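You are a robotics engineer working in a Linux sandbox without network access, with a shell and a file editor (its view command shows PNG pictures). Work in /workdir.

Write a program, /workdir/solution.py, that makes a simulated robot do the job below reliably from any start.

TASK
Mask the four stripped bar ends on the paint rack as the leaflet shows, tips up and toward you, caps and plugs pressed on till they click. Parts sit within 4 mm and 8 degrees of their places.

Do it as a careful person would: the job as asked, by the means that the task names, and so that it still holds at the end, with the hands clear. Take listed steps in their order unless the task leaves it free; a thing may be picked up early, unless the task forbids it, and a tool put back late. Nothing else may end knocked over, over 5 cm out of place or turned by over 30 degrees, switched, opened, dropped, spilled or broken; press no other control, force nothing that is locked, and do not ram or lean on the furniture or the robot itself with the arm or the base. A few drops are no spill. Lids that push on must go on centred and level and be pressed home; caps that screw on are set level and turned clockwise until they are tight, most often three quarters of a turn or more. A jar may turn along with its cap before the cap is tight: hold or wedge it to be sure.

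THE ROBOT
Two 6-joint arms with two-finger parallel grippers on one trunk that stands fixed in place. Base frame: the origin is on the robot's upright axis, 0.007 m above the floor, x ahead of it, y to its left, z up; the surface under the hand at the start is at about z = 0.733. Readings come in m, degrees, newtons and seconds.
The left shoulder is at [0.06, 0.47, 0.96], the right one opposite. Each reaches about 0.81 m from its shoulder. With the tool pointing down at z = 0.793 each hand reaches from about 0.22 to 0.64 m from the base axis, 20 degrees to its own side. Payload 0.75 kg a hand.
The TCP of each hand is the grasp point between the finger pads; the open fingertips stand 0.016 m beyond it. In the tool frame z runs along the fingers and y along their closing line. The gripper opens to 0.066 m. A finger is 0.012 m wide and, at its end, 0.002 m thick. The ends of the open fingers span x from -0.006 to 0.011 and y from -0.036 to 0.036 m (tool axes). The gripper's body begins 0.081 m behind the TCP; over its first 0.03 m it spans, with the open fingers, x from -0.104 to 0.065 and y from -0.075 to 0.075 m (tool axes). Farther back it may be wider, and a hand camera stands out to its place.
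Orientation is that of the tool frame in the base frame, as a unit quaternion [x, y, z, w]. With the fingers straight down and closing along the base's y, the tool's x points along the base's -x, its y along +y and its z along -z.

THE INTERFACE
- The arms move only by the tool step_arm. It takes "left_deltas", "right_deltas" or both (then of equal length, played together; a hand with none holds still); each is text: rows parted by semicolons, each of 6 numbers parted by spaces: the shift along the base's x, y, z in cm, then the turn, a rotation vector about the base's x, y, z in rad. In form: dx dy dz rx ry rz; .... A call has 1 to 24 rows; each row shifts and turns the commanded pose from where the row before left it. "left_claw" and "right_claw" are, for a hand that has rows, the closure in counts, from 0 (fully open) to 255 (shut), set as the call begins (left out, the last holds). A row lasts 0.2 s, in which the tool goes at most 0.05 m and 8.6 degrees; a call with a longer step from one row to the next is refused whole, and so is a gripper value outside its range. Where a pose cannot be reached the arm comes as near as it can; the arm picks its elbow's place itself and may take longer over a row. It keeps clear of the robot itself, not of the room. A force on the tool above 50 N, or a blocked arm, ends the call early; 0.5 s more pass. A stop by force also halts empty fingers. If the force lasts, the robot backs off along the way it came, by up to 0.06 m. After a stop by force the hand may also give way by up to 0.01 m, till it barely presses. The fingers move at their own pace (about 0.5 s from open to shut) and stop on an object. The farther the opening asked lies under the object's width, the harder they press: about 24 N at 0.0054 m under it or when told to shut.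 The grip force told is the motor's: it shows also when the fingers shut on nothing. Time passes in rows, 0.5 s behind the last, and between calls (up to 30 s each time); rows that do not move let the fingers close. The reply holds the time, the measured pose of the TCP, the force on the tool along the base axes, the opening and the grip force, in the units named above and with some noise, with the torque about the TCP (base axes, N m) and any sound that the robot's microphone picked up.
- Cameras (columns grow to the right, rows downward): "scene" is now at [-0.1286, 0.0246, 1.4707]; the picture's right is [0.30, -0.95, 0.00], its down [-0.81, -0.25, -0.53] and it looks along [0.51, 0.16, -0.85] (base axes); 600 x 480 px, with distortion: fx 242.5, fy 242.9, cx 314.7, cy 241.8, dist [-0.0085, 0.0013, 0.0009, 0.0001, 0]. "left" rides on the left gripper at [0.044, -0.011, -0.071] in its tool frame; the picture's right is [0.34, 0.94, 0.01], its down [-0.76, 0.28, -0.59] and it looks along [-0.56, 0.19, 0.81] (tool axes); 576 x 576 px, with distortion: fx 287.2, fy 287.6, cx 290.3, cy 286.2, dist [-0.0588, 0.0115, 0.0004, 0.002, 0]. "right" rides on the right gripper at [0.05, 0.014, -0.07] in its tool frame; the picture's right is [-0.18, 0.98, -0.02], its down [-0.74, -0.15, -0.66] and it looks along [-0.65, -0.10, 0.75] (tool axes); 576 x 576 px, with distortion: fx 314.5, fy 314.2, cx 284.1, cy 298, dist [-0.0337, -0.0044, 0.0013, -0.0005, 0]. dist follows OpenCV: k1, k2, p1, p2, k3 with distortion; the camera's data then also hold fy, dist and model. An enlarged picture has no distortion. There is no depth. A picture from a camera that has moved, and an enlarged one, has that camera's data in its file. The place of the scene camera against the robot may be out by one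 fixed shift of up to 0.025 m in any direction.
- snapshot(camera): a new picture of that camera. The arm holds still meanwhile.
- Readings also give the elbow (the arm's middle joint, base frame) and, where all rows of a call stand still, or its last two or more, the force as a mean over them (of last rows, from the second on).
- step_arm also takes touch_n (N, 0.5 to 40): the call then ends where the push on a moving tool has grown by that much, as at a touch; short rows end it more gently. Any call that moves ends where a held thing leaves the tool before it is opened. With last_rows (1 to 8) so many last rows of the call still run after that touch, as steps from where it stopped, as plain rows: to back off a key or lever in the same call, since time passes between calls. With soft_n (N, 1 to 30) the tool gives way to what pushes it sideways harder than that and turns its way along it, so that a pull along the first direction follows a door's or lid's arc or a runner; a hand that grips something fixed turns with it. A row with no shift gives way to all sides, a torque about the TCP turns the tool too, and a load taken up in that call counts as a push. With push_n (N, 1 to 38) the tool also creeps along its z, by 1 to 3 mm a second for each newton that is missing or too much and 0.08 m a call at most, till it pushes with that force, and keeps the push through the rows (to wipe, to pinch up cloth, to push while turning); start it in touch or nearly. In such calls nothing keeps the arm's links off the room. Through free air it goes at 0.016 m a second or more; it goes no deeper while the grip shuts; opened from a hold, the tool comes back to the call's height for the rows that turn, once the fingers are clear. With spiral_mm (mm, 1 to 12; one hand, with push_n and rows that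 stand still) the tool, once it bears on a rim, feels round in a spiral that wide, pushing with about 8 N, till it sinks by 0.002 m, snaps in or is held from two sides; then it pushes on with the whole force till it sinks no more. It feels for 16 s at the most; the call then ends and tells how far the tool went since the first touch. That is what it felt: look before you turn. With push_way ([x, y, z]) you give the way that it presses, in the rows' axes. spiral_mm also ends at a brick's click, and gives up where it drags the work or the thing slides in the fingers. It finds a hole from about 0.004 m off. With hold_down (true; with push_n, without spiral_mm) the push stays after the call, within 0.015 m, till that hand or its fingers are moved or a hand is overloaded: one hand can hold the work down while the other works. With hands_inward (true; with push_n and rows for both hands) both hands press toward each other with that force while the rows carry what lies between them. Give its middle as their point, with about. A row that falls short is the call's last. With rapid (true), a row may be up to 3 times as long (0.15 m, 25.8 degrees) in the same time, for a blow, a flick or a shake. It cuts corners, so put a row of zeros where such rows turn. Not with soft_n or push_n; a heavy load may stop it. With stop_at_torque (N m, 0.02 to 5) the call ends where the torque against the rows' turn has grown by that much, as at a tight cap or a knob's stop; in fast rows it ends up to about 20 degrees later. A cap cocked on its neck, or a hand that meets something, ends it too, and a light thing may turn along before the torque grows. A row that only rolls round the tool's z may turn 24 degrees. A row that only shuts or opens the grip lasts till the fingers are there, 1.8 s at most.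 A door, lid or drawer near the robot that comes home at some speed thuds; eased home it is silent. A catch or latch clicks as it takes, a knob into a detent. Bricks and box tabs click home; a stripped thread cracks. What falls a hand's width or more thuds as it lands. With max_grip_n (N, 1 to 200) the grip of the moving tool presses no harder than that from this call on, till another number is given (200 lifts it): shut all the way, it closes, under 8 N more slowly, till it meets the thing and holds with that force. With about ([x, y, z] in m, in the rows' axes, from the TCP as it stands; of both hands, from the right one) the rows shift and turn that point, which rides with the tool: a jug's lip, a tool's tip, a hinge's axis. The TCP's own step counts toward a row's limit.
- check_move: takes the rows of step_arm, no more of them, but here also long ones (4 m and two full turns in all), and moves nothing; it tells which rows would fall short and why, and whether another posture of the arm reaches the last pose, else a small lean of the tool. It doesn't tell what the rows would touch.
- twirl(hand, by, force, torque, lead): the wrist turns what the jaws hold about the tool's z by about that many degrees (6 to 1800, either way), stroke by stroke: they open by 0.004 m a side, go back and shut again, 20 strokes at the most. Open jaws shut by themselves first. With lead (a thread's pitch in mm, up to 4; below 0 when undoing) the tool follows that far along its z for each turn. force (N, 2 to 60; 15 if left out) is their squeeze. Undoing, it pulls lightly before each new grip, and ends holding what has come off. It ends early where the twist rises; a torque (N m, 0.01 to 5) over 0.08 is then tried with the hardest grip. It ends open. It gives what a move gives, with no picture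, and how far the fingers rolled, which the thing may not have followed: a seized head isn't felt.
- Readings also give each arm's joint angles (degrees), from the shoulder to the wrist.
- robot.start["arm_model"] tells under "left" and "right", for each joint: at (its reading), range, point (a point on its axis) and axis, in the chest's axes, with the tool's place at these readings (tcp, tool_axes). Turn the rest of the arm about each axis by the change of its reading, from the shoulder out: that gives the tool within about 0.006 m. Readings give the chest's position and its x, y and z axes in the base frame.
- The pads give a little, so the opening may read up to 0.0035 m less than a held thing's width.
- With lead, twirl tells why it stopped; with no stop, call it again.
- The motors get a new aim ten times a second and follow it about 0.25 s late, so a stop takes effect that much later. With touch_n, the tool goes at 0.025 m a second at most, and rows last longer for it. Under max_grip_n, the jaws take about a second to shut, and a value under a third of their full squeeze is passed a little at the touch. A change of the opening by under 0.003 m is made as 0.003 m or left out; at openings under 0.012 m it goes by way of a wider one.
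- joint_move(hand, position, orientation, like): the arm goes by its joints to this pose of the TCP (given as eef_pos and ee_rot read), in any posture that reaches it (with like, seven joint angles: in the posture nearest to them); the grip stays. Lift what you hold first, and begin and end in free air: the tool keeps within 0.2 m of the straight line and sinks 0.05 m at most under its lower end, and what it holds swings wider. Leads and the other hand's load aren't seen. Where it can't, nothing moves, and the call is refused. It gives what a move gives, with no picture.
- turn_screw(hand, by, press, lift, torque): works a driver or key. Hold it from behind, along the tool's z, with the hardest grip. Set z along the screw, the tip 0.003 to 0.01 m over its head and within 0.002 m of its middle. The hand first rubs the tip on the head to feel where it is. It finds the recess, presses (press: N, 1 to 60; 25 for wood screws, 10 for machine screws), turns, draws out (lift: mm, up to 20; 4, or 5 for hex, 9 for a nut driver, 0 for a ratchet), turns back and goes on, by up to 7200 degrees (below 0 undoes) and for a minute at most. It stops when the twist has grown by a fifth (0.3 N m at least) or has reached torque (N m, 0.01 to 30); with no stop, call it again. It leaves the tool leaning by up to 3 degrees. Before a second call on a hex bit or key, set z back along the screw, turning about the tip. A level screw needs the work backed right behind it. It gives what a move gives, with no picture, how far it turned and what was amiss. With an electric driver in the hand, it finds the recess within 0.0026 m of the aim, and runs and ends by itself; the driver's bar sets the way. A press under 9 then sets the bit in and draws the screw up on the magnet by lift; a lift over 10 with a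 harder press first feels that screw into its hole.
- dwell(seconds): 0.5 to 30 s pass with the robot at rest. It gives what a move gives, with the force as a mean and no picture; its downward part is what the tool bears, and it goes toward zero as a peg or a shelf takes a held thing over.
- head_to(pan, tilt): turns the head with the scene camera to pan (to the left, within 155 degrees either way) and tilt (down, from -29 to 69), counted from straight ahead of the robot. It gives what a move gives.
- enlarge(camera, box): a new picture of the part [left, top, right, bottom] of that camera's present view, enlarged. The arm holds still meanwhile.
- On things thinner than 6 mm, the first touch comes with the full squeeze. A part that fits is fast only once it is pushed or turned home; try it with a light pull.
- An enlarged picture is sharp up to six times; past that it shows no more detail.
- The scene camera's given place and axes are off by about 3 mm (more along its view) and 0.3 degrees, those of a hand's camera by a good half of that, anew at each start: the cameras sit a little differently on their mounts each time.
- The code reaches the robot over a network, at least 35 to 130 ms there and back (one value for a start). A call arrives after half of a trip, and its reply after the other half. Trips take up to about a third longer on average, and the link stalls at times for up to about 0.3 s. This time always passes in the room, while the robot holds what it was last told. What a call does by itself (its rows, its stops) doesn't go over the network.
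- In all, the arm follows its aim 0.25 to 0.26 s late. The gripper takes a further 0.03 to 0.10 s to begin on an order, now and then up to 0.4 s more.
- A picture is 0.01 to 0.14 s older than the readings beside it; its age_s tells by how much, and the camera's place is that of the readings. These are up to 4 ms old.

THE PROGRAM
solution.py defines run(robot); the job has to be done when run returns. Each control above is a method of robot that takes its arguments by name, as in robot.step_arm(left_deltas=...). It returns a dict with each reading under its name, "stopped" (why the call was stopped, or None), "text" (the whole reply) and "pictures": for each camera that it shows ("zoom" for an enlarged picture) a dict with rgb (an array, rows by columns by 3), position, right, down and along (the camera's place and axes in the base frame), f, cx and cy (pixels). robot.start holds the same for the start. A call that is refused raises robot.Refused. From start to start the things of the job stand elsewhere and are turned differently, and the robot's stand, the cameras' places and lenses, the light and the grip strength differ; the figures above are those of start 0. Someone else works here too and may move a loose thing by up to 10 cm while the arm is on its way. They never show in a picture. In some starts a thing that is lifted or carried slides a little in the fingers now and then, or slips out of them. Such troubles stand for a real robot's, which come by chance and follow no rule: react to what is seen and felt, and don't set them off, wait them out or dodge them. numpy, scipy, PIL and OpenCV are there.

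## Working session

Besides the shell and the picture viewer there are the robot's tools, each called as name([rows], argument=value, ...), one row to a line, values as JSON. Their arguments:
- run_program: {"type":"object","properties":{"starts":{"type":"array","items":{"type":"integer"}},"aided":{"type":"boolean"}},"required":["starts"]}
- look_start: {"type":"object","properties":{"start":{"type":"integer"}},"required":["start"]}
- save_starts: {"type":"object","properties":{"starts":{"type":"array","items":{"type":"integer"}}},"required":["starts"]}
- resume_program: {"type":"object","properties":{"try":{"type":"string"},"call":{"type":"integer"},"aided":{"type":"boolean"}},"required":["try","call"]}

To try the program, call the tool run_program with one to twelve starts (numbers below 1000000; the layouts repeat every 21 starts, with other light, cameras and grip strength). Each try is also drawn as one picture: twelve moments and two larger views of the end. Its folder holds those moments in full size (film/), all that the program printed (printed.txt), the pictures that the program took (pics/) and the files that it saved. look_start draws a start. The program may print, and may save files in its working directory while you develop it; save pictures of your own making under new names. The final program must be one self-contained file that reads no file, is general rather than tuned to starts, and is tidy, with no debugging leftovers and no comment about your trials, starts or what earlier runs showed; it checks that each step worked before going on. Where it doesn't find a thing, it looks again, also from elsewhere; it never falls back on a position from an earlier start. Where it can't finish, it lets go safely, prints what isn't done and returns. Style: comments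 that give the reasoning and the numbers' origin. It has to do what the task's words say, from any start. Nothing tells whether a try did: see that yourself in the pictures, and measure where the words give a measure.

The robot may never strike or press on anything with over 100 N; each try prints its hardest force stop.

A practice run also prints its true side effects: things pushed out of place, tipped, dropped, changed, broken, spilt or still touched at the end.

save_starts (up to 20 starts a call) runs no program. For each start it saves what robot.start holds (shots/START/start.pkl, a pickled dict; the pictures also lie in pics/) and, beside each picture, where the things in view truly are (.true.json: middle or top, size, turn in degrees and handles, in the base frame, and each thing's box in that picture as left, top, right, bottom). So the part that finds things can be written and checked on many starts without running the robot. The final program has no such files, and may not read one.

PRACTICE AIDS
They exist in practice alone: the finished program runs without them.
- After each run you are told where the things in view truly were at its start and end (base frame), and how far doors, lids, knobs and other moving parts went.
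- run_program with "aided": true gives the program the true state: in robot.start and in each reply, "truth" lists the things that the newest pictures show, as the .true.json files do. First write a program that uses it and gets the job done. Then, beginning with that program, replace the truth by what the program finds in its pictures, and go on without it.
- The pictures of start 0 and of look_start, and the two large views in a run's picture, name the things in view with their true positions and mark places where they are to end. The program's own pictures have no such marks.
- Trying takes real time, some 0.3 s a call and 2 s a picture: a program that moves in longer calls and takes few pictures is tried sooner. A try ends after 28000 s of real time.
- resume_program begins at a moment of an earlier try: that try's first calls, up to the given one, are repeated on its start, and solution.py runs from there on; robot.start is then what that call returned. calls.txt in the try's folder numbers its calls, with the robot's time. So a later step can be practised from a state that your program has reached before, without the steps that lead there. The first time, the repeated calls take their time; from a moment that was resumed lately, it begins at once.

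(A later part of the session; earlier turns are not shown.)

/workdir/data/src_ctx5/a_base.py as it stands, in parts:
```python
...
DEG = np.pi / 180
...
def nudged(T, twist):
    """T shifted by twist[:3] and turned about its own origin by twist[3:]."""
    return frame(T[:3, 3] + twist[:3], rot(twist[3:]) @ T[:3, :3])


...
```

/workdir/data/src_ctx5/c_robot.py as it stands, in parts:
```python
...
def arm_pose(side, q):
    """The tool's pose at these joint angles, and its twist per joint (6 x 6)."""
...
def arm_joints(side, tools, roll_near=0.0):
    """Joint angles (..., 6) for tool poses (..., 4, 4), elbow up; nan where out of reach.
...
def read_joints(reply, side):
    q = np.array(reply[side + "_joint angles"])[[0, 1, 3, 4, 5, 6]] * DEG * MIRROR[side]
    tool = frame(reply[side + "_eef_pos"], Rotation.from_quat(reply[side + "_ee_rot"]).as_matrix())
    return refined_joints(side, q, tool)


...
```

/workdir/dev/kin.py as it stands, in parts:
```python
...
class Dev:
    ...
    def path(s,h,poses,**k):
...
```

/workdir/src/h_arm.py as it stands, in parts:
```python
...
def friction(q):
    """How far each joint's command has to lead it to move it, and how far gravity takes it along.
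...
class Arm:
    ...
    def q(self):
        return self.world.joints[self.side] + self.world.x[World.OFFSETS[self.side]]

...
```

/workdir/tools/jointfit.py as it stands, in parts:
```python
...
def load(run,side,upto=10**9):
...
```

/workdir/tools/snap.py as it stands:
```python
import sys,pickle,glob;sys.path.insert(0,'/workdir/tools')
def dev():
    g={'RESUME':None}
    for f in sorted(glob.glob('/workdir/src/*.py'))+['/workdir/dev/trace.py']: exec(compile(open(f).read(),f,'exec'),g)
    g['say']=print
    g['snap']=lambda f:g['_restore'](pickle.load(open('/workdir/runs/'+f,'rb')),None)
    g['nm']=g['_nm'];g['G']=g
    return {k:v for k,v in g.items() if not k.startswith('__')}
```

```bash
cd /workdir && sed -n 37,177p src/d_picture.py; sed -n 95,159p src/b_shape.py
```

```text
class Picture:
    """An undistorted picture. Poses in here are a shape's pose in the camera's frame,
    with lengths divided by the things' common scale, which one picture cannot tell."""

    def __init__(self, camera, data):
        self.camera = camera
        self.rgb = np.ascontiguousarray(data["rgb"], np.uint8)
        self.smooth = cv2.GaussianBlur(self.rgb, (0, 0), .8)
        self.f = data["f"]
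        self.centre = np.array([data["cx"], data["cy"]]) - .5  # counted from the first pixel's middle
        self.size = np.array(self.rgb.shape[1::-1])
        self.told = told_pose(data)
        self.covers = []  # what may hide things: owner, corners in the picture, test of points

    def project(self, points):
        return self.f * points[..., :2] / np.maximum(points[..., 2:], 1e-3) + self.centre

    def inside(self, pixels, border=4):
        return ((pixels > border) & (pixels < self.size - 1 - border)).all(-1)

    def shows(self, points, owner=None):
        """Which points (camera's frame) are in the picture and hidden by no other thing."""
        pixels = self.project(points)
        shown = self.inside(pixels) & (points[:, 2] > .01)
        for other, low, high, hides in self.covers:
            near = shown & ((pixels > low) & (pixels < high)).all(1)
            if other is not owner and near.any():
                shown[near] = ~hides(points[near])
        return shown

    def outline(self, shape, pose, owner=None):
        """Visible edge points (shape's frame), their pixels and their normals in the picture."""
        points, tangents = shape.outline(inverse(pose)[:3, 3])
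        placed = apply(pose, points)
        shown = self.shows(placed, owner)
        pixels = self.project(placed[shown])
        run = unit(self.project(placed[shown] + 1e-4 * tangents[shown] @ pose[:3, :3].T) - pixels)
        return points[shown], pixels, run[:, ::-1] * [1, -1]

    def shift_scores(self, pixels, normals, reach, pixels_per_mm):
        """How well an outline agrees with the picture's edges for each shift up to `reach` pixels.

        Works at 2 pixels a mm at most, where the models' small errors don't matter.
        Returns the scores and the size of their cells in pixels.
        """
        step = max(1.0, pixels_per_mm / 2)
        cells = int(reach / step) + 1
        origin = pixels.min(0) - (cells + 4) * step
        at = np.round((pixels - origin) / step).astype(int)
        source = self.rgb if step < 2 else cv2.blur(self.rgb, (int(step) | 1,) * 2)
        patch = cv2.warpAffine(source, np.c_[np.eye(2) * step, origin], tuple(map(int, at.max(0) + cells + 5)),
                               flags=cv2.INTER_LINEAR | cv2.WARP_INVERSE_MAP, borderMode=cv2.BORDER_REPLICATE)
        cos, sin = edge_field(patch)
        scores = np.zeros((2 * cells + 1,) * 2, np.float32)
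        for (u, v), (nx, ny) in zip(at.tolist(), normals.tolist()):
            window = slice(v - cells, v + cells + 1), slice(u - cells, u + cells + 1)
            scores += (nx * nx - ny * ny) * cos[window] + 2 * nx * ny * sin[window]
        return scores / len(at), step

    def nearest_edges(self, pixels, normals, reach, width):
        """Offset along each normal to the likeliest edge within reach, and that edge's clearness (0..1)."""
        offsets = np.arange(-int(reach) - 2, int(reach) + 3.0)
        along = np.linspace(-width, width, 5)[:, None] * (normals[:, None, None, ::-1] * [1, -1])
        strip = sample(self.smooth, pixels[:, None, None] + offsets[:, None, None] * normals[:, None, None] + along)
        profile = strip.mean(2)
        slope = np.linalg.norm(profile[:, 2:] - profile[:, :-2], axis=2) / 2
        before, here, after = slope[:, :-2], slope[:, 1:-1], slope[:, 2:]
        offsets = offsets[2:-2]
        merit = ((here >= before) & (here > after)) * np.sqrt(here) * np.exp(-(offsets / reach) ** 2)
        pick = np.arange(len(pixels)), merit.argmax(1)
        before, here, after = before[pick], here[pick], after[pick]
        fraction = np.clip((after - before) / np.maximum(4 * here - 2 * before - 2 * after, 1e-6), -.5, .5)
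        return offsets[pick[1]] + fraction, (merit[pick] > 0) * here ** 2 / (here ** 2 + 2.5 ** 2)

    def fit(self, shape, pose, freedom, owner=None):
        """Pull a nearly right pose onto the picture's edges; freedom is the covariance of its twist."""
        total = np.zeros(6)
        for slack in (2.2, 1.6, 1.2, 1.0, 1.0):
            points, pixels, normals = self.outline(shape, pose, owner)
            if len(points) < 12:
                return None
            placed = apply(pose, points)
            per_mm = self.f * MM / placed[:, 2].mean()
            # Edges scatter by about 0.4 pixels, and the models are good to about 0.1 mm.
            sigma = np.hypot(.4, .1 * per_mm)
            offset, clear = self.nearest_edges(pixels, normals, 3.5 * sigma * slack, max(1.0, per_mm))
            pull = np.c_[normals * self.f, -(normals * (pixels - self.centre)).sum(1)] / placed[:, 2:]
            A = np.c_[pull, np.cross(placed - pose[:3, 3], pull)] / sigma
            offset /= sigma
            step = np.zeros(6)
            for soft in (3.0, 2.0, 1.5):
                weight = clear / (1 + ((offset - A @ step) / (soft * slack)) ** 2) ** 2
                information = A.T @ (A * weight[:, None])
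                step = np.linalg.solve(np.eye(6) + freedom @ information, freedom @ A.T @ (weight * offset) - total)
            total += step
            pose = nudged(pose, step)
        left = offset - A @ step
        quality = np.mean(clear * np.exp(-(left / 1.5) ** 2 / 2))
        return Sighting(pose, information, A.T @ (weight * left), quality, len(points), placed.mean(0))

    def best_fit(self, shape, poses, reach, freedom, owner=None, tries=3):
        """The best fit from several rough poses, each of which may be off by `reach` across the view."""
        starts, best = [], None
        for choice, pose in enumerate(poses):
            points, pixels, normals = self.outline(shape, pose, owner)
            if len(points) >= 20:
                depth = apply(pose, points)[:, 2].mean()
                scores, step = self.shift_scores(pixels, normals, reach * self.f / depth, MM * self.f / depth)
                _, score, _, cell = cv2.minMaxLoc(scores)
                shift = (np.array(cell) - len(scores) // 2) * step * depth / self.f
                starts.append((score * len(points) ** .25, choice, shifted(pose, np.r_[shift, 0])))
        for _, choice, pose in sorted(starts, reverse=True)[:tries]:
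            sighting = self.fit(shape, pose, freedom, owner)
            if sighting and not (best and best.merit >= sighting.merit):
                best, sighting.choice = sighting, choice
        return best


class Sighting:
    """A shape's fitted pose in one picture, with how firmly the picture holds each direction."""

    def __init__(self, pose, information, pull, quality, count, middle):
        self.pose = pose
        self.choice = 0                      # which of the rough poses it was fitted from
        self.quality = quality               # the share of its outline that lies on edges
        self.merit = quality * count ** .25  # the same, with a longer outline counting for more
        # Shading and blur shift all edges of an outline together, which no number of points
        # averages out: about 0.1 mm across the view, 0.7 % in distance and 0.5 degrees.
        bias = spread(.1, .5)
        bias[:3, :3] += np.outer(middle, middle) * .007 ** 2 + np.eye(3) * (middle @ middle) * 2e-4 ** 2
        carry = lever(pose[:3, 3] - middle)
        damping = np.linalg.inv(np.eye(6) + information @ carry @ bias @ carry.T)
        information = damping @ information
        self.root = np.linalg.cholesky((information + information.T) / 2 + np.eye(6)).T
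        self.rest = np.linalg.solve(self.root.T, damping @ pull)

    def misfit(self, pose):
        """How far a pose is from what was seen, in standard deviations (6 numbers)."""
        return self.rest - self.root @ twist_between(self.pose, pose)


        points = self.edge_points(eye)
        shown = ~self.hides(eye, points)
        return points[shown], self.edges[shown, 3:6]


# Typical sizes in mm, measured on close-up pictures. Each part's origin is the middle of the end
# that goes first onto its seat, with z up. Their common scale is estimated anew each time.
RACK_HALF, RACK_HEIGHT, PIN_PITCH, PIN_HEIGHT = (31.1, 122.2), 15.5, 60.8, 26.3
SHOULDER, SPINDLE_HEIGHT, COLLAR_HEIGHT, RING_HEIGHT = 28.8, 70.3, 8.55, 22.8
CAP_HEIGHT, CAP_DEPTH, PLUG_HEIGHT, STEM, HOLDER_HEIGHT, PLUG_PITCH = 15.7, 8.3, 26.4, 10.7, 14.0, 45.1
TUBE_RADIUS, TUBE_HEIGHT, BEND_START, BEND_RADIUS, BEND, TIP_LENGTH = 10.8, 11.6, 68.5, 39.0, 40 * DEG, 25.0
HOLE_FLOOR = 4.8  # a plug in its holder stands this high over the table
TIP_AXIS = np.array([np.cos(BEND), 0, np.sin(BEND)])
ORDER = ("spindle", "collar", "bar", "cap", "plug")  # the leaflet's steps 2 to 6
CLICKING = ("cap", "plug")
# How far each kind slides along its seat from first touch to home.
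TRAVEL = {"spindle": PIN_HEIGHT - 1.5, "collar": SPINDLE_HEIGHT - SHOULDER, "cap": CAP_DEPTH, "plug": STEM,
          "bar": SPINDLE_HEIGHT - SHOULDER - COLLAR_HEIGHT}


def on_bend(angle):
    return np.array([BEND_START + BEND_RADIUS * np.sin(angle), 0, TUBE_HEIGHT + BEND_RADIUS * (1 - np.cos(angle))])


def pin_foot(number):
    return np.array([0, (number - 1.5) * PIN_PITCH, RACK_HEIGHT])


def make_shapes():
    spindle = Shape().circles((13.6, 0), (13.6, SHOULDER), (10.55, SHOULDER), (10.55, 68.2), (8.8, SPINDLE_HEIGHT))
    spindle.tube(0, SHOULDER, 13.6).tube(SHOULDER, 68.2, 10.55).tube(67, SPINDLE_HEIGHT, 8.8, outline=False)

    collar = Shape().circles((16, .2), (16, 8.35), (11.9, COLLAR_HEIGHT), (11, 7.6), (11, .95), (11.9, 0))
    collar.tube(.2, 8.35, 16, 11.9).tube(.95, 7.6, 16, 11, outline=False)

    cap = Shape().circles((11.7, 0), (16.05, 0), (16.05, 13.6), (14.6, CAP_HEIGHT))
    cap.tube(0, 13.6, 16.05, 11.7).tube(CAP_DEPTH, CAP_HEIGHT, 14.6, outline=False)

    plug = Shape(2).circles((6.2, 0), (8.2, 1.9), (8.2, STEM), (10.85, STEM), (10.85, 24.9), (9.4, PLUG_HEIGHT))
    plug.tube(1.9, STEM, 8.2).tube(STEM, 24.9, 10.85)
    plug.tube(0, 3, 6.2, outline=False).tube(24, PLUG_HEIGHT, 9.4, outline=False)

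    bar = Shape(3).circles((16, 0), (16, RING_HEIGHT), (10.95, RING_HEIGHT), (10.95, 0))
    bar.tube(0, RING_HEIGHT, 16, 10.95).tube(14, BEND_START, TUBE_RADIUS, origin=TUBE_HEIGHT * EZ, axis=EX)
    bar.tube(3, RING_HEIGHT - 3, 5.5, origin=-18 * EX, outline=False)  # the clamp's ears
    bend = [on_bend(angle) for angle in np.linspace(0, BEND, 5)]
    for a, b in zip(bend, bend[1:]):
        bar.tube(0, np.linalg.norm(b - a), TUBE_RADIUS, origin=a, axis=unit(b - a))
    bar.tube(0, TIP_LENGTH, TUBE_RADIUS, origin=bend[-1], axis=TIP_AXIS)
    bar.spacing = 1.6  # the mouth is what a plug is aimed by
    bar.circles((TUBE_RADIUS, TIP_LENGTH), (8.55, TIP_LENGTH), origin=bend[-1], axis=TIP_AXIS)

    rack = Shape(7).block(*RACK_HALF, RACK_HEIGHT)
    rack.spacing = 2.5
    for number in range(4):
        rack.tube(0, PIN_HEIGHT - 1.5, 3.9, origin=pin_foot(number))
        rack.circles((3.9, PIN_HEIGHT - 1.5), (2.4, PIN_HEIGHT), origin=pin_foot(number))

    holder = Shape(5).block(17.6, 88.2, HOLDER_HEIGHT)
    return dict(spindle=spindle, collar=collar, bar=bar, cap=cap, plug=plug, rack=rack, holder=holder)


SHAPES = make_shapes()
```

```bash
cd /workdir && cat tools/mock.py; cat tools/ed.py tools/log.sh; ls runs | tail -30
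```

```text
# usage: mock.py layout [event ...]   idealised robot + ray-cast pictures; logs in tmp/mockN/
import sys,os,time,pickle,shutil,json,glob;sys.path.insert(0,'/workdir/tools')
from snap import *;G=dev()['G'];globals().update({k:v for k,v in G.items() if not k.startswith('__')})
COL=dict(rack=(200,170,90),holder=(190,160,90),spindle=(190,140,95),collar=(20,140,140),bar=(200,200,205),cap=(230,100,20),plug=(230,200,20))
def cast(shape,eye,d):
    best=np.full(len(d),np.inf);N=np.zeros((len(d),3))
    def hit(t,ok,n):
        m=ok&(t>0)&(t<best);best[m]=t[m];N[m]=n(m) if callable(n) else n
    for tb in shape.tubes:
        a=tb[3:6];o=eye-tb[:3]+a*1e-4;L=tb[6]+2e-4;ro=tb[7]+1e-4;ri=max(tb[8]-1e-4,0);oa=o@a;da=d@a+1e-12;op=o-oa*a;A=(d*d).sum(1)-da**2;B=d@op;C=op@op
        for r,sg in((ro,-1),(ri,1)):
            if r: disc=B*B-A*(C-r*r);t=(-B+sg*np.sqrt(np.abs(disc)))/A;h=oa+t*da;hit(t,(disc>0)&(h>0)&(h<L),lambda m:-sg*(op+t[m,None]*(d[m]-da[m,None]*a))/r*(.55 if sg>0 else 1))
        for h,sg in((0,-1),(L,1)): t=(h-oa)/da;rr=C+2*B*t+A*t*t;hit(t,(rr<ro*ro)&(rr>ri*ri),sg*a)
    for P in shape.blocks:
        s=P[:,:3]@eye+P[:,3];r=d@P[:,:3].T+1e-12;t=-s/r;tin=np.where(r<0,t,-9);i=tin.argmax(1);t0=tin.max(1);hit(t0,t0<np.where(r>0,t,9).min(1),lambda m:P[i[m],:3])
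    return best,N
class FS: tubes=[];blocks=[np.unique(FINGER.equations.round(7),axis=0)];skin=FINGER_CORNERS
class Mock:
    class Refused(Exception): pass
    def __init__(s,n,events=()):
        s.start=pickle.load(open('/workdir/shots/%d/start.pkl'%n,'rb'));J=snap('../data/w%d.pkl'%n);s.W=W=J.world;s.wide=J.wide;s.bare=J.clutter.bare;s.clutter=J.clutter;s.rng=np.random.default_rng(n)
        s.T={t:W.pose(t) for t in W.known()};s.held={h:None for h in SIDES};s.q={h:read_joints(s.start,h) for h in SIDES};s.off={h:s.rng.normal(size=6)*[.6,.3,.3,2,1,1.5]*DEG for h in SIDES}
        s.cmd={h:arm_pose(h,s.q[h]-friction(s.q[h])[1])[0] for h in SIDES};s.w=dict(left=.066,right=.066);s.t=0;s.events=dict(e.split('=') for e in events);s.picks=0;s.snapped=set();s.hits=set()
    def tool(s,h): return arm_pose(h,s.q[h]+s.off[h])[0]
    def reply(s,**k):
        r=dict(clock=s.t,stopped=None,text='clock',pictures={});r.update(k)
        for h in SIDES:
            T=arm_pose(h,s.q[h])[0];r.update({h+'_eef_pos':T[:3,3].round(4),h+'_ee_rot':Rotation.from_matrix(T[:3,:3]).as_quat().round(3),h+'_joint angles':np.insert(s.q[h]*MIRROR[h]/DEG,2,0).round(1),h+'_grip_width':s.w[h],h+'_gripper_force':10.*bool(s.held[h]),h+'_ft_force':[0,0,0]})
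        return r
    def place(s,t,T): s.T[t]=T;s.W.x[t.slot]=np.r_[T[:3,3],0,0,0];t.turn=T[:3,:3]
    def fall(s,t,T):
        sk=t.shape.skin*s.W.scale;c=sk.mean(0);d=-T[2,:3];hh=lambda d:((sk-c)@d.T).max(0)
        for a in [.05]*60+[.01]*20+[.002]*20: D=unit(np.vstack([d,d+a*unit(s.rng.normal(size=(40,3)))]));d=D[hh(D).argmin()]
        v=T[:3,:3]@d;ax=np.cross(v,-EZ);R=rot(unit(ax)*angle_between(v,-EZ))@T[:3,:3];p=apply(T,c)-R@c;p[2]=s.W.table-(sk@R[2]).min();s.place(t,frame(p,R))
    def release(s,h):
        t=s.held[h][0];s.held[h]=None;T=s.T[t]
        for n in s.W.open_seats(t.kind):
            S=s.W.seat(t.kind,n);l=(inverse(S)@T)[:3,3]
            if np.hypot(*l[:2])<.003 and -.004<l[2]<TRAVEL[t.kind]*MM*s.W.scale: s.place(t,spun(S,T)@frame(R=rot(EZ*s.rng.normal()*1*DEG)));t.seat=n;return
        s.fall(t,T)
    def step_arm(s,**k):
        h='left' if 'left_deltas' in k else 'right';rows=np.array([r.split() for r in k[h+'_deltas'].split(';')],float);rows[:,:3]/=100;out={}
        assert len(rows)<=24 and np.linalg.norm(rows[:,:3],axis=1).max()<=.05 and np.linalg.norm(rows[:,3:],axis=1).max()<=.15
        if h+'_claw' in k:
            w=.066*(1-k[h+'_claw']/255)
            if s.held[h] and w>s.w[h]: s.release(h)
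            if not s.held[h]:
                B=inverse(s.tool(h))
                for t,T in s.T.items():
                    L=apply(B@T,t.shape.skin*s.W.scale);y=L[(L[:,0]>-4)&(L[:,0]<11)&(L[:,2]<15.7)&(L[:,2]>-5)&(abs(L[:,1])<s.w[h]/2+0),1] if 0 else L[(L[:,0]>-.004)&(L[:,0]<.011)&(L[:,2]<.0157)&(L[:,2]>-.005)&(abs(L[:,1])<s.w[h]/2),1]
                    if len(y) and np.ptp(y)>w: s.held[h]=t,shifted(B@T,-EY*(y.max()+y.min())/2);w=max(np.ptp(y)-.001,w+.001);s.picks+=t.seat is None;t.seat=None;s.way=0;break
                s.w[h]=w
        arm=G['_D'].job.arms[h]
        for row in rows:
            s.cmd[h]=nudged(s.cmd[h],row);qc=arm_joints(h,s.cmd[h],s.q[h][3]);s.t+=.2
            if not np.isfinite(qc).all(): print('UNREACHABLE',G['_D'].n);continue
            if arm.strain.any() or getattr(s,'strained',0): continue
            band,sag=friction(s.q[h]);band,sag=friction(qc+sag);s.q[h]=np.clip(s.q[h],qc+sag-band,qc+sag+band);T=s.tool(h)
            if s.held[h]:
                t,H=s.held[h];s.place(t,T@H);s.way+=np.linalg.norm(row[:3]);ev=s.events.get(str(s.picks),'')
                if s.way>.07 and ev[:4] in('slip','drop'):
                    del s.events[str(s.picks)]
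                    if ev=='slip': s.held[h]=t,frame(PAD+[.002,0,.003],rot(EY*.15))@frame(-PAD)@H
                    else: s.held[h]=None;s.w[h]=max(0,s.w[h]-.006);a=[float(x) for x in ev[4:].split(',')];P=s.T[t];s.fall(t,frame([a[3],a[4],.8],rot(EZ*a[2]*DEG)@rot(EX*a[0]*DEG)@rot(EY*a[1]*DEG)));out['stopped']='the held thing left';s.cmd[h]=arm_pose(h,s.q[h])[0];break
            pts=apply(T,np.vstack([finger_points(s.w[h]),body_points(s.W,h)]))
            if pts[:,2].min()<s.W.table-.001: s.hits.add(('table',G['_D'].n))
            if s.held[h] and np.linalg.norm(row[:3])>.012: pts=np.vstack([pts,s.W.skin(t.shape,s.T[t])[::5]])
            pts=pts[pts[:,2]<s.W.table+.13]
            for t,P in s.T.items():
                if len(pts) and not(s.held[h] and s.held[h][0] is t):
                    if not hasattr(t.shape,'tree'): t.shape.tree=cKDTree(t.shape.skin)
                    if t.shape.tree.query(apply(inverse(P),pts)/s.W.scale,distance_upper_bound=.001)[0].min()<1 and np.linalg.norm(row[:3])>.005: s.hits.add((nm(t),G['_D'].n))
        if arm.strain.any() or getattr(s,'strained',0):
            qc=qc-arm.strain;band,sag=friction(s.q[h]);s.q[h]=np.clip(s.q[h],qc+sag-band,qc+sag+band);s.strained=arm.strain.any();tip=apply(s.tool(h),PAD)
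            for t,P in s.T.items():
                if t.kind in CLICKING and t not in s.snapped and np.linalg.norm(apply(P,EZ*.018)-tip)<.015 and abs(arm.strain).max()>1.4*DEG: s.snapped.add(t);out['heard']='snap'
        s.t+=.5;return s.reply(**out)
    def dwell(s,seconds): s.t+=seconds;return s.reply()
    def head_to(s,**k): return s.reply()
    def snapshot(s,camera): return dict(pictures={camera:s.enlarge(camera,[0,0,600,480] if camera=='scene' else [0,0,576,576])['pictures']['zoom']})
    def enlarge(s,camera,box):
        d=s.start['pictures'][camera];Hh,Ww=d['rgb'].shape[:2];assert 0<=box[0]<box[2]<=Ww and 0<=box[1]<box[3]<=Hh,box;z=Ww/(box[2]-box[0]);f=d['f']*z;cx=(d['cx']-box[0])*z;cy=(d['cy']-box[1])*z
        if camera=='scene': told=s.wide.told;C=nudged(told,np.r_[.01,-.01,.005,.003,.004,0])
        else: told=arm_pose(camera,s.q[camera])[0]@s.W.mounts[camera];C=s.tool(camera)@shifted(s.W.mounts[camera],np.array([1,-1,1])*MM)
        v,u=np.mgrid[:Hh,:Ww];D=np.dstack([(u+.5-cx)/f,(v+.5-cy)/f,np.ones_like(u)])@C[:3,:3].T;eye=C[:3,3];depth=np.where(D[...,2]<-.01,(s.W.table-eye[2])/D[...,2],9)
        b=s.bare[s.clutter.cells((eye+D[::4,::4]*depth[::4,::4,None]).reshape(-1,3))].reshape(Hh//4,Ww//4);im=cv2.resize(np.where(b[...,None]>0,np.float32([110,85,70]),np.float32([60,90,70])),(Ww,Hh))
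        bodies=[(t.shape,T@np.diag([s.W.scale]*3+[1]),COL[t.kind]) for t,T in s.T.items()]
        if camera!='scene': bodies+=[(FS,s.tool(camera)@np.diag([1,g,1,1])@frame(EY*s.w[camera]/2),(25,25,25)) for g in(1,-1)]
        for sh,T,col in bodies:
            P=apply(inverse(C)@T,sh.skin[::1 if sh is FS else 9])
            if P[:,2].max()<.01: continue
            px=f*P[:,:2]/np.maximum(P[:,2:],.005)+(cx,cy);m=8+.003*f/max(P[:,2].min(),.03);lo=np.clip(px.min(0)-m,0,(Ww,Hh)).astype(int);hi=np.clip(px.max(0)+m,0,(Ww,Hh)).astype(int)
            if (hi<=lo).any(): continue
            w=np.s_[lo[1]:hi[1],lo[0]:hi[0]];B=np.linalg.inv(T);t,N=cast(sh,apply(B,eye),D[w].reshape(-1,3)@B[:3,:3].T);t=t.reshape(depth[w].shape);m=t<depth[w];depth[w][m]=t[m]
            N=N[m.ravel()];im[w][m]=np.array(col)*(.2+.35*np.linalg.norm(N,axis=1)+.4*(N@T[:3,:3].T)@unit(np.array([-.3,.2,1])))[:,None]
        im=np.clip(cv2.GaussianBlur(im,(0,0),.7),0,255).astype(np.uint8)
        return dict(pictures={'zoom':dict(rgb=im,f=f,cx=cx,cy=cy,position=told[:3,3],right=told[:3,0],down=told[:3,1],along=told[:3,2])})
if __name__=='__main__':
    n=int(sys.argv[1]);M=Mock(n,sys.argv[2:]);d='/workdir/runs/mock%d'%n;shutil.rmtree(d,True);os.makedirs(d);os.chdir(d);D=G['_D'];D.n=0
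    G['say']=lambda *a:print('%4d %6.1f '%(D.n,D.clock)+'  '*D.depth,*a,file=open('say.txt','a'));t0=time.time();G['run'](M)
    print('mock',n,'calls',D.n,'%.0fs'%(time.time()-t0),'mounted',sum(t.seat is not None for t in M.T),'snapped',len(M.snapped),'skew',[round(float(M.W.skew(b)/DEG),1) for b in M.W.known('bar') if b.seat is not None],'hits',sorted(M.hits,key=lambda e:e[1])[:12])
def sub(f,a,b):
    import glob
    f=glob.glob('/workdir/src/'+f+'_*.py')[0] if len(f)==1 else f
    s=open(f).read();assert s.count(a)==1,(f,a,s.count(a));open(f,'w').write(s.replace(a,b))
def between(f,a,z,b):
    import glob
    f=glob.glob('/workdir/src/'+f+'_*.py')[0] if len(f)==1 else f
    s=open(f).read();assert s.count(a)==1,(f,a,s.count(a));i=s.index(a);j=s.index(z,i+1) if z else len(s);open(f,'w').write(s[:i]+b+s[j:])
#!/bin/bash
# log.sh run [from] [to] [width]
grep -v '^  File\|^    [a-zA-Z~^]\|^   *[~^]' /workdir/runs/$1/say.txt | awk -v a=${2:-0} -v b=${3:-99999} '($1+0>=a && $1+0<=b) || $1!~/^[0-9]/' | sed 's/  */ /g;s/\[ /[/g;s/ \]/]/g' | cut -c1-${4:-170}
018_start17
018_start18
018_start19
019_start12
019_start3
020_start0
020_start1
020_start2
020_start4
020_start5
020_start6
020_start7
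020_start8
021_start10
021_start11
021_start13
021_start14
021_start15
021_start16
021_start17
021_start9
022_start14
023_start14
024_start14
mock0
mock10
mock12
mock3
mock7
mock9
```

```bash
cd /workdir && export OMP_NUM_THREADS=1; tools/log.sh 021_start13 264 282 420; echo; tools/log.sh 021_start17 316 332 420; echo; cat runs/023_start14/printed.txt runs/024_start14/printed.txt | cut -c1-260
```

```text
 264 421.5 settle 4 [0.1 0.1 0.3] [0.3 0.2 -0.1] q [37. 50. 59. -7. 33. 11.]
 265 423.1 grip 16.2 F [-6.5 -5.2 -1.9] w 16.2/0.1
 266 425.1 line [0.6068 -0.0768 0.8716] [-0.1 0.2 -0.7] [0.1 0.1 0.1] F [-1.5 0.8 -7.8] w 16.2/0.2
 267 425.1 see right spindle0:80/1 spindle2:81/0 collar1:77/1 wob [0.2 0.1 -0.1] [-0. 0. 0.]
 267 425.1 sight collar2 q 0.78 #2/84 [0.6 -0.6 0.5] [-1.1 -0.1 150.]
 267 425.1 inspect collar2 proud 1.1 home True owed 0 skew []
 267 425.1 PLAN (collar0,carry(right 1.9 pitch 48 from [0.427 -0.358 0.74] to [0.615 -0.025 0.83]),2) cpu 0.6
 267 425.1 pick right collar0 carry(right 1.9 pitch 48 from [0.427 -0.358 0.74] to [0.615 -0.025 0.83])
 268 430.0 !! None ["right hand out of reach, approached as far as the arm can: row 15 (row 15: the arm can't take that pose from this posture; short by 0.008 m and 2.0 degrees)"]
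 269 431.8 travel right [0.422 -0.345 0.807] [96.2 168.4 56.5] [12.7 -0.4 22.7] q [32. 25. 112. -4. -9. 20.] cpu 0.1
 270 431.8 see right rack2:92/4 plug3:82/2 plug1:73/2 spindle2:91/1 collar1:76/3 bar3:68/2 spindle1:79/0 collar2:68/3 bar0:55/4 spindle0:71/1 holder3:98/2 spindle3:66/3 bar2:52/11 wob [0.2 -0.3 -0.2] [0. 0. -0.] | spindle3 moved [-0.4 0.2 0.7] [-0. 0. 0.4]
 270 431.8 MISHAP the collar isn't where it was
 270 431.8 free_hands
 270 431.8 take_stock
 270 431.8 overview
 271 436.3 travel right [0.3 -0.45 1.051] [-0.3 -0.3 0.8] [-0.1 -0.1 -0.1] q [5. -22. 114. -0. 88. 5.] cpu 0.0
 277 436.3 see scene holder3:99/0 rack2:95/1 collar3:78/1 cap3:89/1 cap1:81/0 cap0:87/1 cap2:79/1 plug1:75/1 collar2:84/0 spindle0:82/0 plug2:74/0 spindle1:88/0 plug0:75/0 collar1:83/1 plug3:72/1 spindle2:87/0 spindle3:81/0 bar2:79/1 bar3:77/4 bar0:67/1 bar1:63/2 
 277 436.3 sight collar0 None None
 277 436.3 sight collar0 None None
 277 436.3 search_by_hand ..
 277 436.3 PLAN (collar3,carry(left 1.9 pitch 40 from [0.481 -0.061 0.741] to [0.614 0.038 0.831]),3) cpu 1.5
 277 436.3 pick left collar3 carry(left 1.9 pitch 40 from [0.481 -0.061 0.741] to [0.614 0.038 0.831])
 279 445.6 travel left [0.485 -0.048 0.808] [-0.9 2. -2.7] [0.3 0.3 0.1] q [-55. 55. 60. 30. 33. -46.] cpu 0.1
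 280 445.6 see left collar3:71/0 wob [-0.1 0.2 -0.2] [0. 0. 0.]
 281 448.4 line [0.4855 -0.0485 0.7638] [0.1 -0.4 0.2] [0. 0.1 0.2] F [-9.3 15.1 6.6] w 16.5/0.1

 316 491.3 grip 16.0 F [-1.7 0.5 1.1] w 15.7/0.1
 317 493.3 line [0.5921 0.1204 0.8705] [-0.2 0.2 0.4] [0.2 0.1 0.1] F [-0.9 0.1 -8.6] w 15.7/0.1
 318 493.3 see left spindle1:81/0 spindle2:80/0 spindle3:69/1 wob [-0.1 -0. -0.1] [-0. -0. -0.]
 318 493.3 sight collar2 q 0.81 #1/83 [-0. 0.2 0.6] [1.1 -0.3 -143.7]
 318 493.3 inspect collar2 proud 0.9 home True owed 0 skew []
 318 493.3 PLAN (collar3,carry(right 2.2 pitch 48 from [0.479 -0.182 0.743] to [0.615 -0.01 0.83]),0) cpu 0.9
 318 493.3 pick right collar3 carry(right 2.2 pitch 48 from [0.479 -0.182 0.743] to [0.615 -0.01 0.83])
 319 499.9 travel left [0.3 0.45 1.053] [0.5 0.4 6.2] [-0.1 -0.6 0.] q [-5. -23. 113. 0. 89. -5.] cpu 0.0
 320 503.8 !! None ["right hand out of reach, approached as far as the arm can: row 15 (row 15: the arm can't take that pose from this posture; short by 0.033 m and 7.0 degrees)"]
 320 503.8 travel right [0.465 -0.18 0.809] [77.4 -108.2 70.6] [-13. -8. -26.5] q [21. 19. 114. -42. 1. 23.] cpu 0.0
 321 503.8 see right bar3:65/6 wob [0.3 -0.1 0.2] [0. -0. -0.]
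 321 503.8 MISHAP the collar isn't where it was
 321 503.8 free_hands
 321 503.8 take_stock
 321 503.8 overview
 322 508.1 travel right [0.3 -0.45 1.053] [0.3 -0.3 5.] [-0. -0.9 -0.2] q [5. -23. 113. -0. 89. 5.] cpu 0.0
 328 508.1 see scene holder3:99/0 cap3:86/0 cap0:88/0 cap1:85/0 collar1:81/1 collar0:77/0 cap2:76/1 plug2:74/1 rack2:92/1 plug3:74/1 plug0:75/0 plug1:74/1 collar2:86/1 bar2:86/2 spindle1:80/0 bar3:81/1 spindle2:80/1 spindle0:77/1 bar1:56/1 bar0:70/2 spindle3:69/1 
 328 508.1 sight collar3 None None
 328 508.1 sight collar3 None None
 328 508.1 search_by_hand ..
 328 508.1 PLAN (collar0,carry(left 2.8 pitch 48 from [0.555 -0.058 0.743] to [0.602 0.049 0.83]),1) cpu 1.6
 328 508.1 pick left collar0 carry(left 2.8 pitch 48 from [0.555 -0.058 0.743] to [0.602 0.049 0.83])
 330 518.2 travel left [0.56 -0.045 0.809] [-2.1 3.3 -9.2] [0.9 0.8 0.1] q [-47. 61. 51. 9. 21. -12.] cpu 0.1
 331 518.2 see left collar0:72/2 bar2:93/4 bar3:77/6 wob [-0. -0.3 0.1] [-0. -0. -0.1]
 332 520.0 line [0.5603 -0.0448 0.8003] [2.2 -1.6 5.1] [-0.3 -0.3 0.2] F [-16.4 18.9 5.5] w 15.7/0.1

t
    if self.slide_on(arm, thing, number, home, point, axis):
       ~~~~~~~~~~~~~^^^^^^^^^^^^^^^^^^^^^^^^^^^^^^^^^^^^^^^
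  File "solution.py", line 2522, in slide_on
    del arm.send;print(arm.side,number,lift,*out);return True
        ^^^^^^^^
AttributeError: 'Arm' object has no attribute 'send'

right 0 0.0035 -8.0/5.5 -5.8/4.9 | -1.5/4.5 | 1.5/6.0 2.3/6.7 3.1/7.1 4.0/5.9SNAP 3.1/5.2
right 1 0.0035 -8.3/6.4 -5.3/4.3 | -1.0/3.5 | 1.7/3.7 3.1/5.4 5.1/8.9 6.0/8.4SNAP 5.1/8.2
right 2 0.0035 -7.2/5.3 -5.5/4.7 | -2.3/2.4 | 1.4/3.1 2.5/4.5 4.1/7.4 5.8/10.9 4.8/9.2SNAP
left 3 0.0035 -6.7/6.6 -3.9/5.0 | -0.1/4.3 | 2.0/5.4 2.7/6.1 3.2/6.5 3.9/6.7 5.2/6.5SNAP 3.9/6.0
[0, 0, 0, 0] {None: 0, 1: 0, 2: 0, 3: 0, 0: 0}
```

```bash
cd /workdir && export OMP_NUM_THREADS=1; cat > tools/cross.py <<'EOF'
import sys,pickle,glob;sys.path.insert(0,'/workdir/tools')
from snap import *;G=dev()['G'];globals().update({k:v for k,v in G.items() if not k.startswith('__')})
for r in sys.argv[1:]:
  for d in sorted(glob.glob('/workdir/runs/%s*'%r)):
    L=pickle.load(open(d+'/log.pkl','rb'));prev=None
    for i,(name,k,rep) in enumerate(L):
        if 'left_joint angles' not in rep: continue
        if name=='step_arm' and prev:
            h='left' if 'left_deltas' in k else 'right';q0,q1=read_joints(prev,h),read_joints(rep,h)
            rows=np.array([x.split() for x in k[h+'_deltas'].split(';')],float);rows[:,:3]/=100
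            T=arm_pose(h,q0-friction(q0)[1])[0];q=q0;Q=[q0]
            for row in rows: T=nudged(T,row);q=arm_joints(h,T,q0[3] if abs(q[4])<.1 else q[3]);Q.append(q)
            Q=np.array(Q)/DEG;j=np.nanargmin(abs(Q[:,4]));bad='out of reach' in rep['text']
            if abs(Q[j,4])<6 or bad: print(d[14:],i+1,h,'BAD' if bad else '',len(rows),'dt %.1f'%(rep['clock']-prev['clock']-.2*len(rows)),(q0/DEG).round()[3:],(q1/DEG).round()[3:],Q[max(j-2,0):j+3,4].round(1),Q[max(j-2,0):j+3,3].round())
        prev=rep
EOF
python tools/cross.py 020 021
```

```text
020_start1 217 right  22 dt 0.7 [ 1. 89.  3.] [ 65. -36. -27.] [ 12.5   5.5  -1.5  -8.5 -15.5] [40. 45. 42. 49. 53.]
020_start1 224 right  24 dt 0.9 [ 64. -38. -25.] [ 24.  31. -34.] [-7.  -4.1 -1.   2.   5.1] [47. 46. 55. 37. 37.]
020_start2 138 right  24 dt 1.2 [ -35.   27. -137.] [ -6. -46.   3.] [ 7.   3.3 -1.1 -4.5 -8.4] [-19.  -9. -74. -33. -26.]
020_start2 168 right  24 dt 1.7 [ 64. -23. -57.] [-2. 87.  6.] [-9.  -4.1  0.8  5.4 10.2] [54. 48. 83. 52. 46.]
020_start2 227 right  13 dt 0.5 [  9.  45. -21.] [-53. -27.  29.] [ 16.1   9.1   2.   -5.3 -12.4] [-14. -18.  -7. -42. -44.]
020_start2 235 right  24 dt 0.8 [-51. -27.  27.] [-13.  22.   1.] [-6.4 -3.9 -1.3  1.3  4. ] [-66. -61. -52. -54. -46.]
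020_start4 35 right  24 dt 1.2 [ 1. 89.  5.] [ 69. -27. -56.] [  9.6   4.2  -1.2  -6.4 -11.7] [46. 47. 70. 60. 62.]
020_start4 63 right  16 dt 1.1 [-32. -28.  25.] [-0. 41.  5.] [-14.6  -7.7  -1.    5.8  12.7] [-25. -21. -16. -16. -13.]
020_start4 126 right  20 dt 1.3 [  6.  60. -17.] [ 52. -15. -45.] [ 12.7   6.3  -0.2  -6.5 -12.9] [46. 52. -0. 59. 65.]
020_start4 151 right  20 dt 1.1 [ 64. -40. -41.] [ 2. 43. -2.] [-14.1  -7.6  -1.1   5.3  11.7] [45. 40. 28. 34. 28.]
020_start5 242 left  24 dt 0.8 [ 4. 44. -3.] [-34. -12.  27.] [ 4.2  1.8 -1.  -3.4 -5.9] [-29. -42.  12. -16. -21.]
020_start5 256 left  24 dt 0.7 [-18. -26.  10.] [ 21.  33. -24.] [-5.3 -2.7 -0.1  2.5  5.1] [-4. -3. 14.  1.  2.]
020_start6 116 left  24 dt 0.6 [ 1. 90. -3.] [-15. -47.   9.] [ 13.8   6.9   0.2  -6.8 -13.7] [-30. -33. -97. -36. -39.]
020_start6 142 left  24 dt 1.1 [-63. -26.  55.] [ 1. 90. -3.] [-9.6 -4.2  1.3  6.8 12.1] [-52. -46. -64. -48. -44.]
020_start7 34 right  24 dt 2.4 [ 2. 87.  6.] [-50. -26.  43.] [12.5  7.2  1.8 -3.6 -9. ] [-31. -32. -24. -47. -45.]
020_start7 64 right  18 dt 1.5 [ 33. -24. -23.] [-27.  37.  65.] [-9.7 -4.9 -0.2  4.6  9.3] [ 19.  13. -31.   8.   3.]
020_start7 229 left  23 dt 0.9 [ 2. 88. -6.] [-75. -40.  23.] [ 14.    7.3   0.6  -6.1 -12.9] [-43. -47. -65. -54. -58.]
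020_start7 239 left  24 dt 1.0 [-75. -40.  23.] [-25.  32.  32.] [-5.5 -2.3  0.9  3.9  7.1] [-53. -54. -27. -41. -40.]
020_start7 481 left  24 dt 1.7 [ 1. 49.  2.] [-3. -9.  3.] [ 4.5  1.9 -0.8 -3.4 -6.1] [-3. -8. 13.  1.  1.]
020_start7 493 left  24 dt 1.2 [  1. -27.  -1.] [ 28.  25. -35.] [-3.2 -1.3  0.5  2.3  4. ] [1. 3. 6. 7. 9.]
020_start7 704 left  24 dt 1.0 [ 3. 46. -2.] [-73. -60.  36.] [ 14.8   8.2   1.6  -5.3 -11.9] [-26. -33. -56. -31. -40.]
020_start7 727 left  24 dt 1.0 [-72. -59.  34.] [-15.  60.   8.] [-14.6  -7.8  -1.3   5.7  12.5] [-60. -53. -21. -56. -48.]
020_start8 44 right  24 dt 1.1 [-10.  39.  10.] [ 65. -10. -42.] [ 5.8  3.4 -1.3 -1.6 -3.8] [ 47.  57. -92.  17.  38.]
020_start8 51 right  21 dt 1.0 [ 62. -21. -33.] [-3. 91.  3.] [-14.5  -8.   -1.4   5.2  11.8] [58. 55. 50. 47. 43.]
020_start8 207 right  24 dt 3.7 [-3. 91.  3.] [ 83. -44. -64.] [ 11.2   5.1  -1.3  -7.4 -13.6] [47. 48. 77. 64. 66.]
020_start8 210 right  24 dt 0.8 [ 84. -45. -65.] [-2. 90.  3.] [-13.1  -6.9  -1.    5.7  11.9] [ 67.  67. 110.  45.  45.]
021_start10 63 left  21 dt 0.6 [-4. 89. -4.] [-64. -27.  36.] [ 13.6   6.8   0.   -6.8 -13.6] [-43. -46.  41. -54. -58.]
021_start10 71 left  24 dt 1.2 [-64. -29.  34.] [ -0.  20. -12.] [-3.8 -1.5  1.   3.4  5.7] [-46. -49. -20. -24. -22.]
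021_start10 463 right  21 dt 3.2 [ 2. 88.  6.] [ -3. -29.   4.] [ 11.7   4.8  -2.1  -8.9 -15.7] [-2. -1. -6. -4. -4.]
021_start10 471 right  24 dt 1.2 [ -3. -29.   4.] [-16.  16.  23.] [-3.  -1.2  0.5  2.3  4. ] [-10.  -8.  -8. -10. -11.]
021_start11 118 left  24 dt 0.6 [ 1. 93. -5.] [ -8. -42.   4.] [ 12.5   5.9  -0.9  -7.5 -11.9] [-15. -16. -25. -20. -18.]
021_start11 153 left  24 dt 1.5 [-65. -23.  52.] [ 1. 94. -5.] [-11.6  -5.8  -0.4   5.7  11.4] [-57. -52.  17. -52. -47.]
021_start11 697 right  23 dt 2.1 [-1. 91.  8.] [ 59. -38. -31.] [ 16.8  10.    3.2  -3.5 -10.3] [33. 36. 37. 44. 46.]
021_start11 717 right  23 dt 3.3 [ 60. -38. -32.] [-1. 90.  8.] [-10.9  -4.2   2.4   9.1  15.8] [46. 41. 46. 39. 35.]
021_start11 739 right  20 dt 0.9 [ 1. 40. -2.] [ 59. -46. -29.] [ 13.1   6.7   0.5  -6.3 -12.8] [23. 30. 97. 28. 35.]
021_start11 758 right  21 dt 1.2 [ 55. -43. -26.] [-1. 45.  3.] [-8.5 -3.   2.5  7.9 13.4] [36. 33. 26. 24. 21.]
021_start11 796 right  22 dt 1.0 [-1. 40.  1.] [ 65. -35. -38.] [  8.3   3.2  -1.8  -6.9 -11.9] [35. 43. 36. 46. 52.]
021_start11 814 right  22 dt 2.9 [ 63. -35. -35.] [-1. 90.  7.] [-14.3  -7.4  -0.6   6.4  13.3] [52. 47. 20. 44. 39.]
021_start11 839 right  24 dt 0.9 [-1. 55.  1.] [ 69. -46. -38.] [ 16.9  10.    3.2  -3.7 -10.5] [33. 39. 51. 36. 47.]
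021_start11 852 right  18 dt 1.2 [ 69. -45. -37.] [-4. 34.  6.] [-13.4  -7.3  -1.3   4.7  10.8] [43. 37. 33. 25. 19.]
021_start13 268 right BAD 24 dt 0.1 [-7. 36. 10.] [22.  0. -7.] [ 6.2  3.5  1.1 -2.1 -4.7] [35. 43. 80. 17. 32.]
021_start13 269 right  6 dt 0.6 [22.  0. -7.] [-5. -8. 20.] [ 0.2 -2.3 -5. ] [22.  6. -0.]
021_start13 271 right  18 dt 0.9 [-5. -8. 20.] [-1. 89.  5.] [-8.2 -7.9 -0.9  6.  13. ] [-5. -5. -4. -4. -4.]
021_start13 558 left  21 dt 0.8 [ 4. 88. -6.] [-59. -30.  31.] [ 11.7   4.7  -2.3  -9.2 -16.2] [-37. -40. -49. -50. -54.]
021_start13 564 left  24 dt 1.0 [-61. -30.  33.] [-35.  31.  51.] [-5.7 -2.7  0.4  3.4  6.6] [-65. -63. -52. -56. -53.]
021_start13 604 right  21 dt 0.7 [-0. 89.  4.] [-31. -24.  16.] [ 15.6   8.9   2.2  -4.5 -11.2] [-21. -23. -26. -26. -29.]
021_start13 610 right  24 dt 1.2 [-33. -25.  18.] [-46.  22.  49.] [-3.8 -1.6  0.7  3.   5.2] [-70. -68. -69. -64. -61.]
021_start13 784 right  24 dt 1.0 [-1. 45.  0.] [ 67. -59. -29.] [ 14.8   8.3   1.7  -5.  -11.4] [25. 31. 49. 29. 37.]
021_start13 800 right  24 dt 1.3 [ 64. -59. -27.] [-1. 57.  1.] [-15.6  -8.7  -1.9   5.   12. ] [43. 39. 32. 34. 29.]
021_start14 114 right  24 dt 0.6 [-1. 88.  8.] [ 61. -45. -39.] [ 12.9   6.2  -0.6  -7.3 -14.1] [47. 52. 39. 58. 63.]
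021_start14 144 right  24 dt 1.0 [ 64. -24. -52.] [-0. 87.  7.] [-9.  -4.   1.   5.9 10.9] [53. 47. 71. 50. 45.]
021_start14 551 left  24 dt 1.3 [ 3. 46.  0.] [ 94. -23. -59.] [ 8.   4.6 -1.5 -2.4 -5.6] [ 68.  78. -70.  56.  74.]
021_start14 560 left  24 dt 1.0 [ 79. -23. -42.] [17. 28. -9.] [-6.3 -3.5 -0.7  2.2  5. ] [79. 75. 86. 56. 55.]
021_start14 630 right  24 dt 1.0 [ 1. 40. -1.] [ 69. -61. -44.] [ 14.7   8.    1.3  -5.6 -12.3] [24. 30. 53. 30. 37.]
021_start14 647 right  24 dt 1.3 [ 67. -60. -43.] [-1. 46.  2.] [-12.6  -6.    0.7   7.3  13.9] [38. 32. 59. 30. 25.]
021_start14 657 right  24 dt 1.0 [-1. 45.  2.] [ 88. -52. -76.] [ 14.    7.3   0.7  -6.  -12.7] [34. 41. 70. 47. 54.]
021_start14 681 right  20 dt 3.0 [ 87. -51. -76.] [ 35.  26. -44.] [-16.4  -9.6  -2.6   4.3  11.2] [62. 55. 44. 53. 44.]
021_start15 551 right  24 dt 1.1 [ 1. 48. -6.] [ 58. -16. -42.] [ 6.1  3.4 -1.1 -2.6 -5.3] [ 46.  55. -72.  20.  34.]
021_start15 559 right  24 dt 0.9 [ 36. -32. -16.] [-16.  17.  24.] [-3.3 -1.2  0.9  3.   5.1] [22. 20.  7.  8.  5.]
021_start16 121 right  24 dt 0.6 [-2. 88.  5.] [ 78. -24. -65.] [ 10.4   3.5  -3.4 -10.3 -17.3] [55. 61. 61. 67. 72.]
021_start16 155 right  24 dt 1.2 [ 79. -23. -73.] [-1. 87.  5.] [-9.1 -4.3  0.7  5.2 10. ] [ 66.  57. 114.  64.  57.]
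021_start16 609 right  24 dt 1.1 [-3. 48.  1.] [ 80. -62. -48.] [ 15.    8.1   1.3  -5.8 -12.7] [29. 36. 65. 36. 44.]
021_start16 630 right  24 dt 7.6 [ 80. -61. -48.] [-4. 41.  4.] [-13.1  -6.3   0.7   7.4  14.2] [42. 35. 64. 30. 24.]
021_start17 129 right  24 dt 0.7 [ 3. 88.  2.] [  4. -47.  -3.] [ 14.1   7.5   0.8  -5.9 -12.6] [3. 3. 2. 4. 4.]
021_start17 155 right  24 dt 1.0 [ 70. -30. -57.] [ 4. 89.  2.] [-13.6  -8.1  -2.5   3.1   8.6] [59. 55. 43. 60. 51.]
021_start17 320 right BAD 21 dt -0.3 [ 4. 89.  2.] [-39.   0.  20.] [ 13.9   7.1   0.5  -6.6 -13.4] [-43. -46.   6. -61. -63.]
021_start17 322 right  17 dt 0.9 [-39.   0.  20.] [ 3. 88.  2.] [0.5 0.8 7.6] [-39. -41. -35.]
021_start17 747 right  21 dt 0.7 [ 3. 88.  1.] [-37. -25.  20.] [ 14.3   7.5   0.9  -5.9 -12.6] [-22. -24. -18. -32. -33.]
021_start17 754 right  24 dt 1.2 [-37. -26.  20.] [ 13.  21. -19.] [-3.8 -1.6  0.4  2.5  4.6] [-35. -31. -15. -21. -17.]
021_start17 907 right  23 dt 1.0 [ 1. 45.  1.] [ 74. -45. -47.] [ 15.8   9.2   2.6  -4.  -10.6] [33. 40. 51. 41. 50.]
021_start17 928 right  23 dt 1.1 [ 73. -44. -44.] [ 3. 88.  3.] [-16.3  -9.4  -2.6   4.4  11.1] [57. 52. 40. 53. 46.]
021_start9 729 right  21 dt 0.8 [ 3. 88.  6.] [-66. -25.  38.] [ 14.8   8.2   1.5  -5.2 -11.9] [-41. -44. -40. -57. -60.]
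021_start9 739 right  24 dt 1.1 [-65. -26.  36.] [-27.  23.  33.] [-6.1 -3.6 -1.   1.7  4.3] [-69. -67. -68. -51. -51.]
021_start9 780 left  24 dt 1.0 [-1. 54.  9.] [-66. -49.  34.] [ 14.9   8.    1.3  -5.8 -12.7] [-33. -40. -71. -35. -44.]
021_start9 805 left  24 dt 1.6 [-65. -48.  33.] [-2. 52. 14.] [-12.1  -5.3   1.4   8.2  15. ] [-47. -44. -37. -35. -30.]
021_start9 893 left  24 dt 1.1 [-25.  45.  51.] [-63. -67.  30.] [ 16.2   9.6   3.1  -4.1 -10.6] [-39. -45. -63. -25. -38.]
021_start9 915 left  24 dt 1.1 [-61. -67.  28.] [-17.  53.  10.] [-15.4  -8.5  -1.8   5.2  12. ] [-51. -45. -26. -48. -41.]
```

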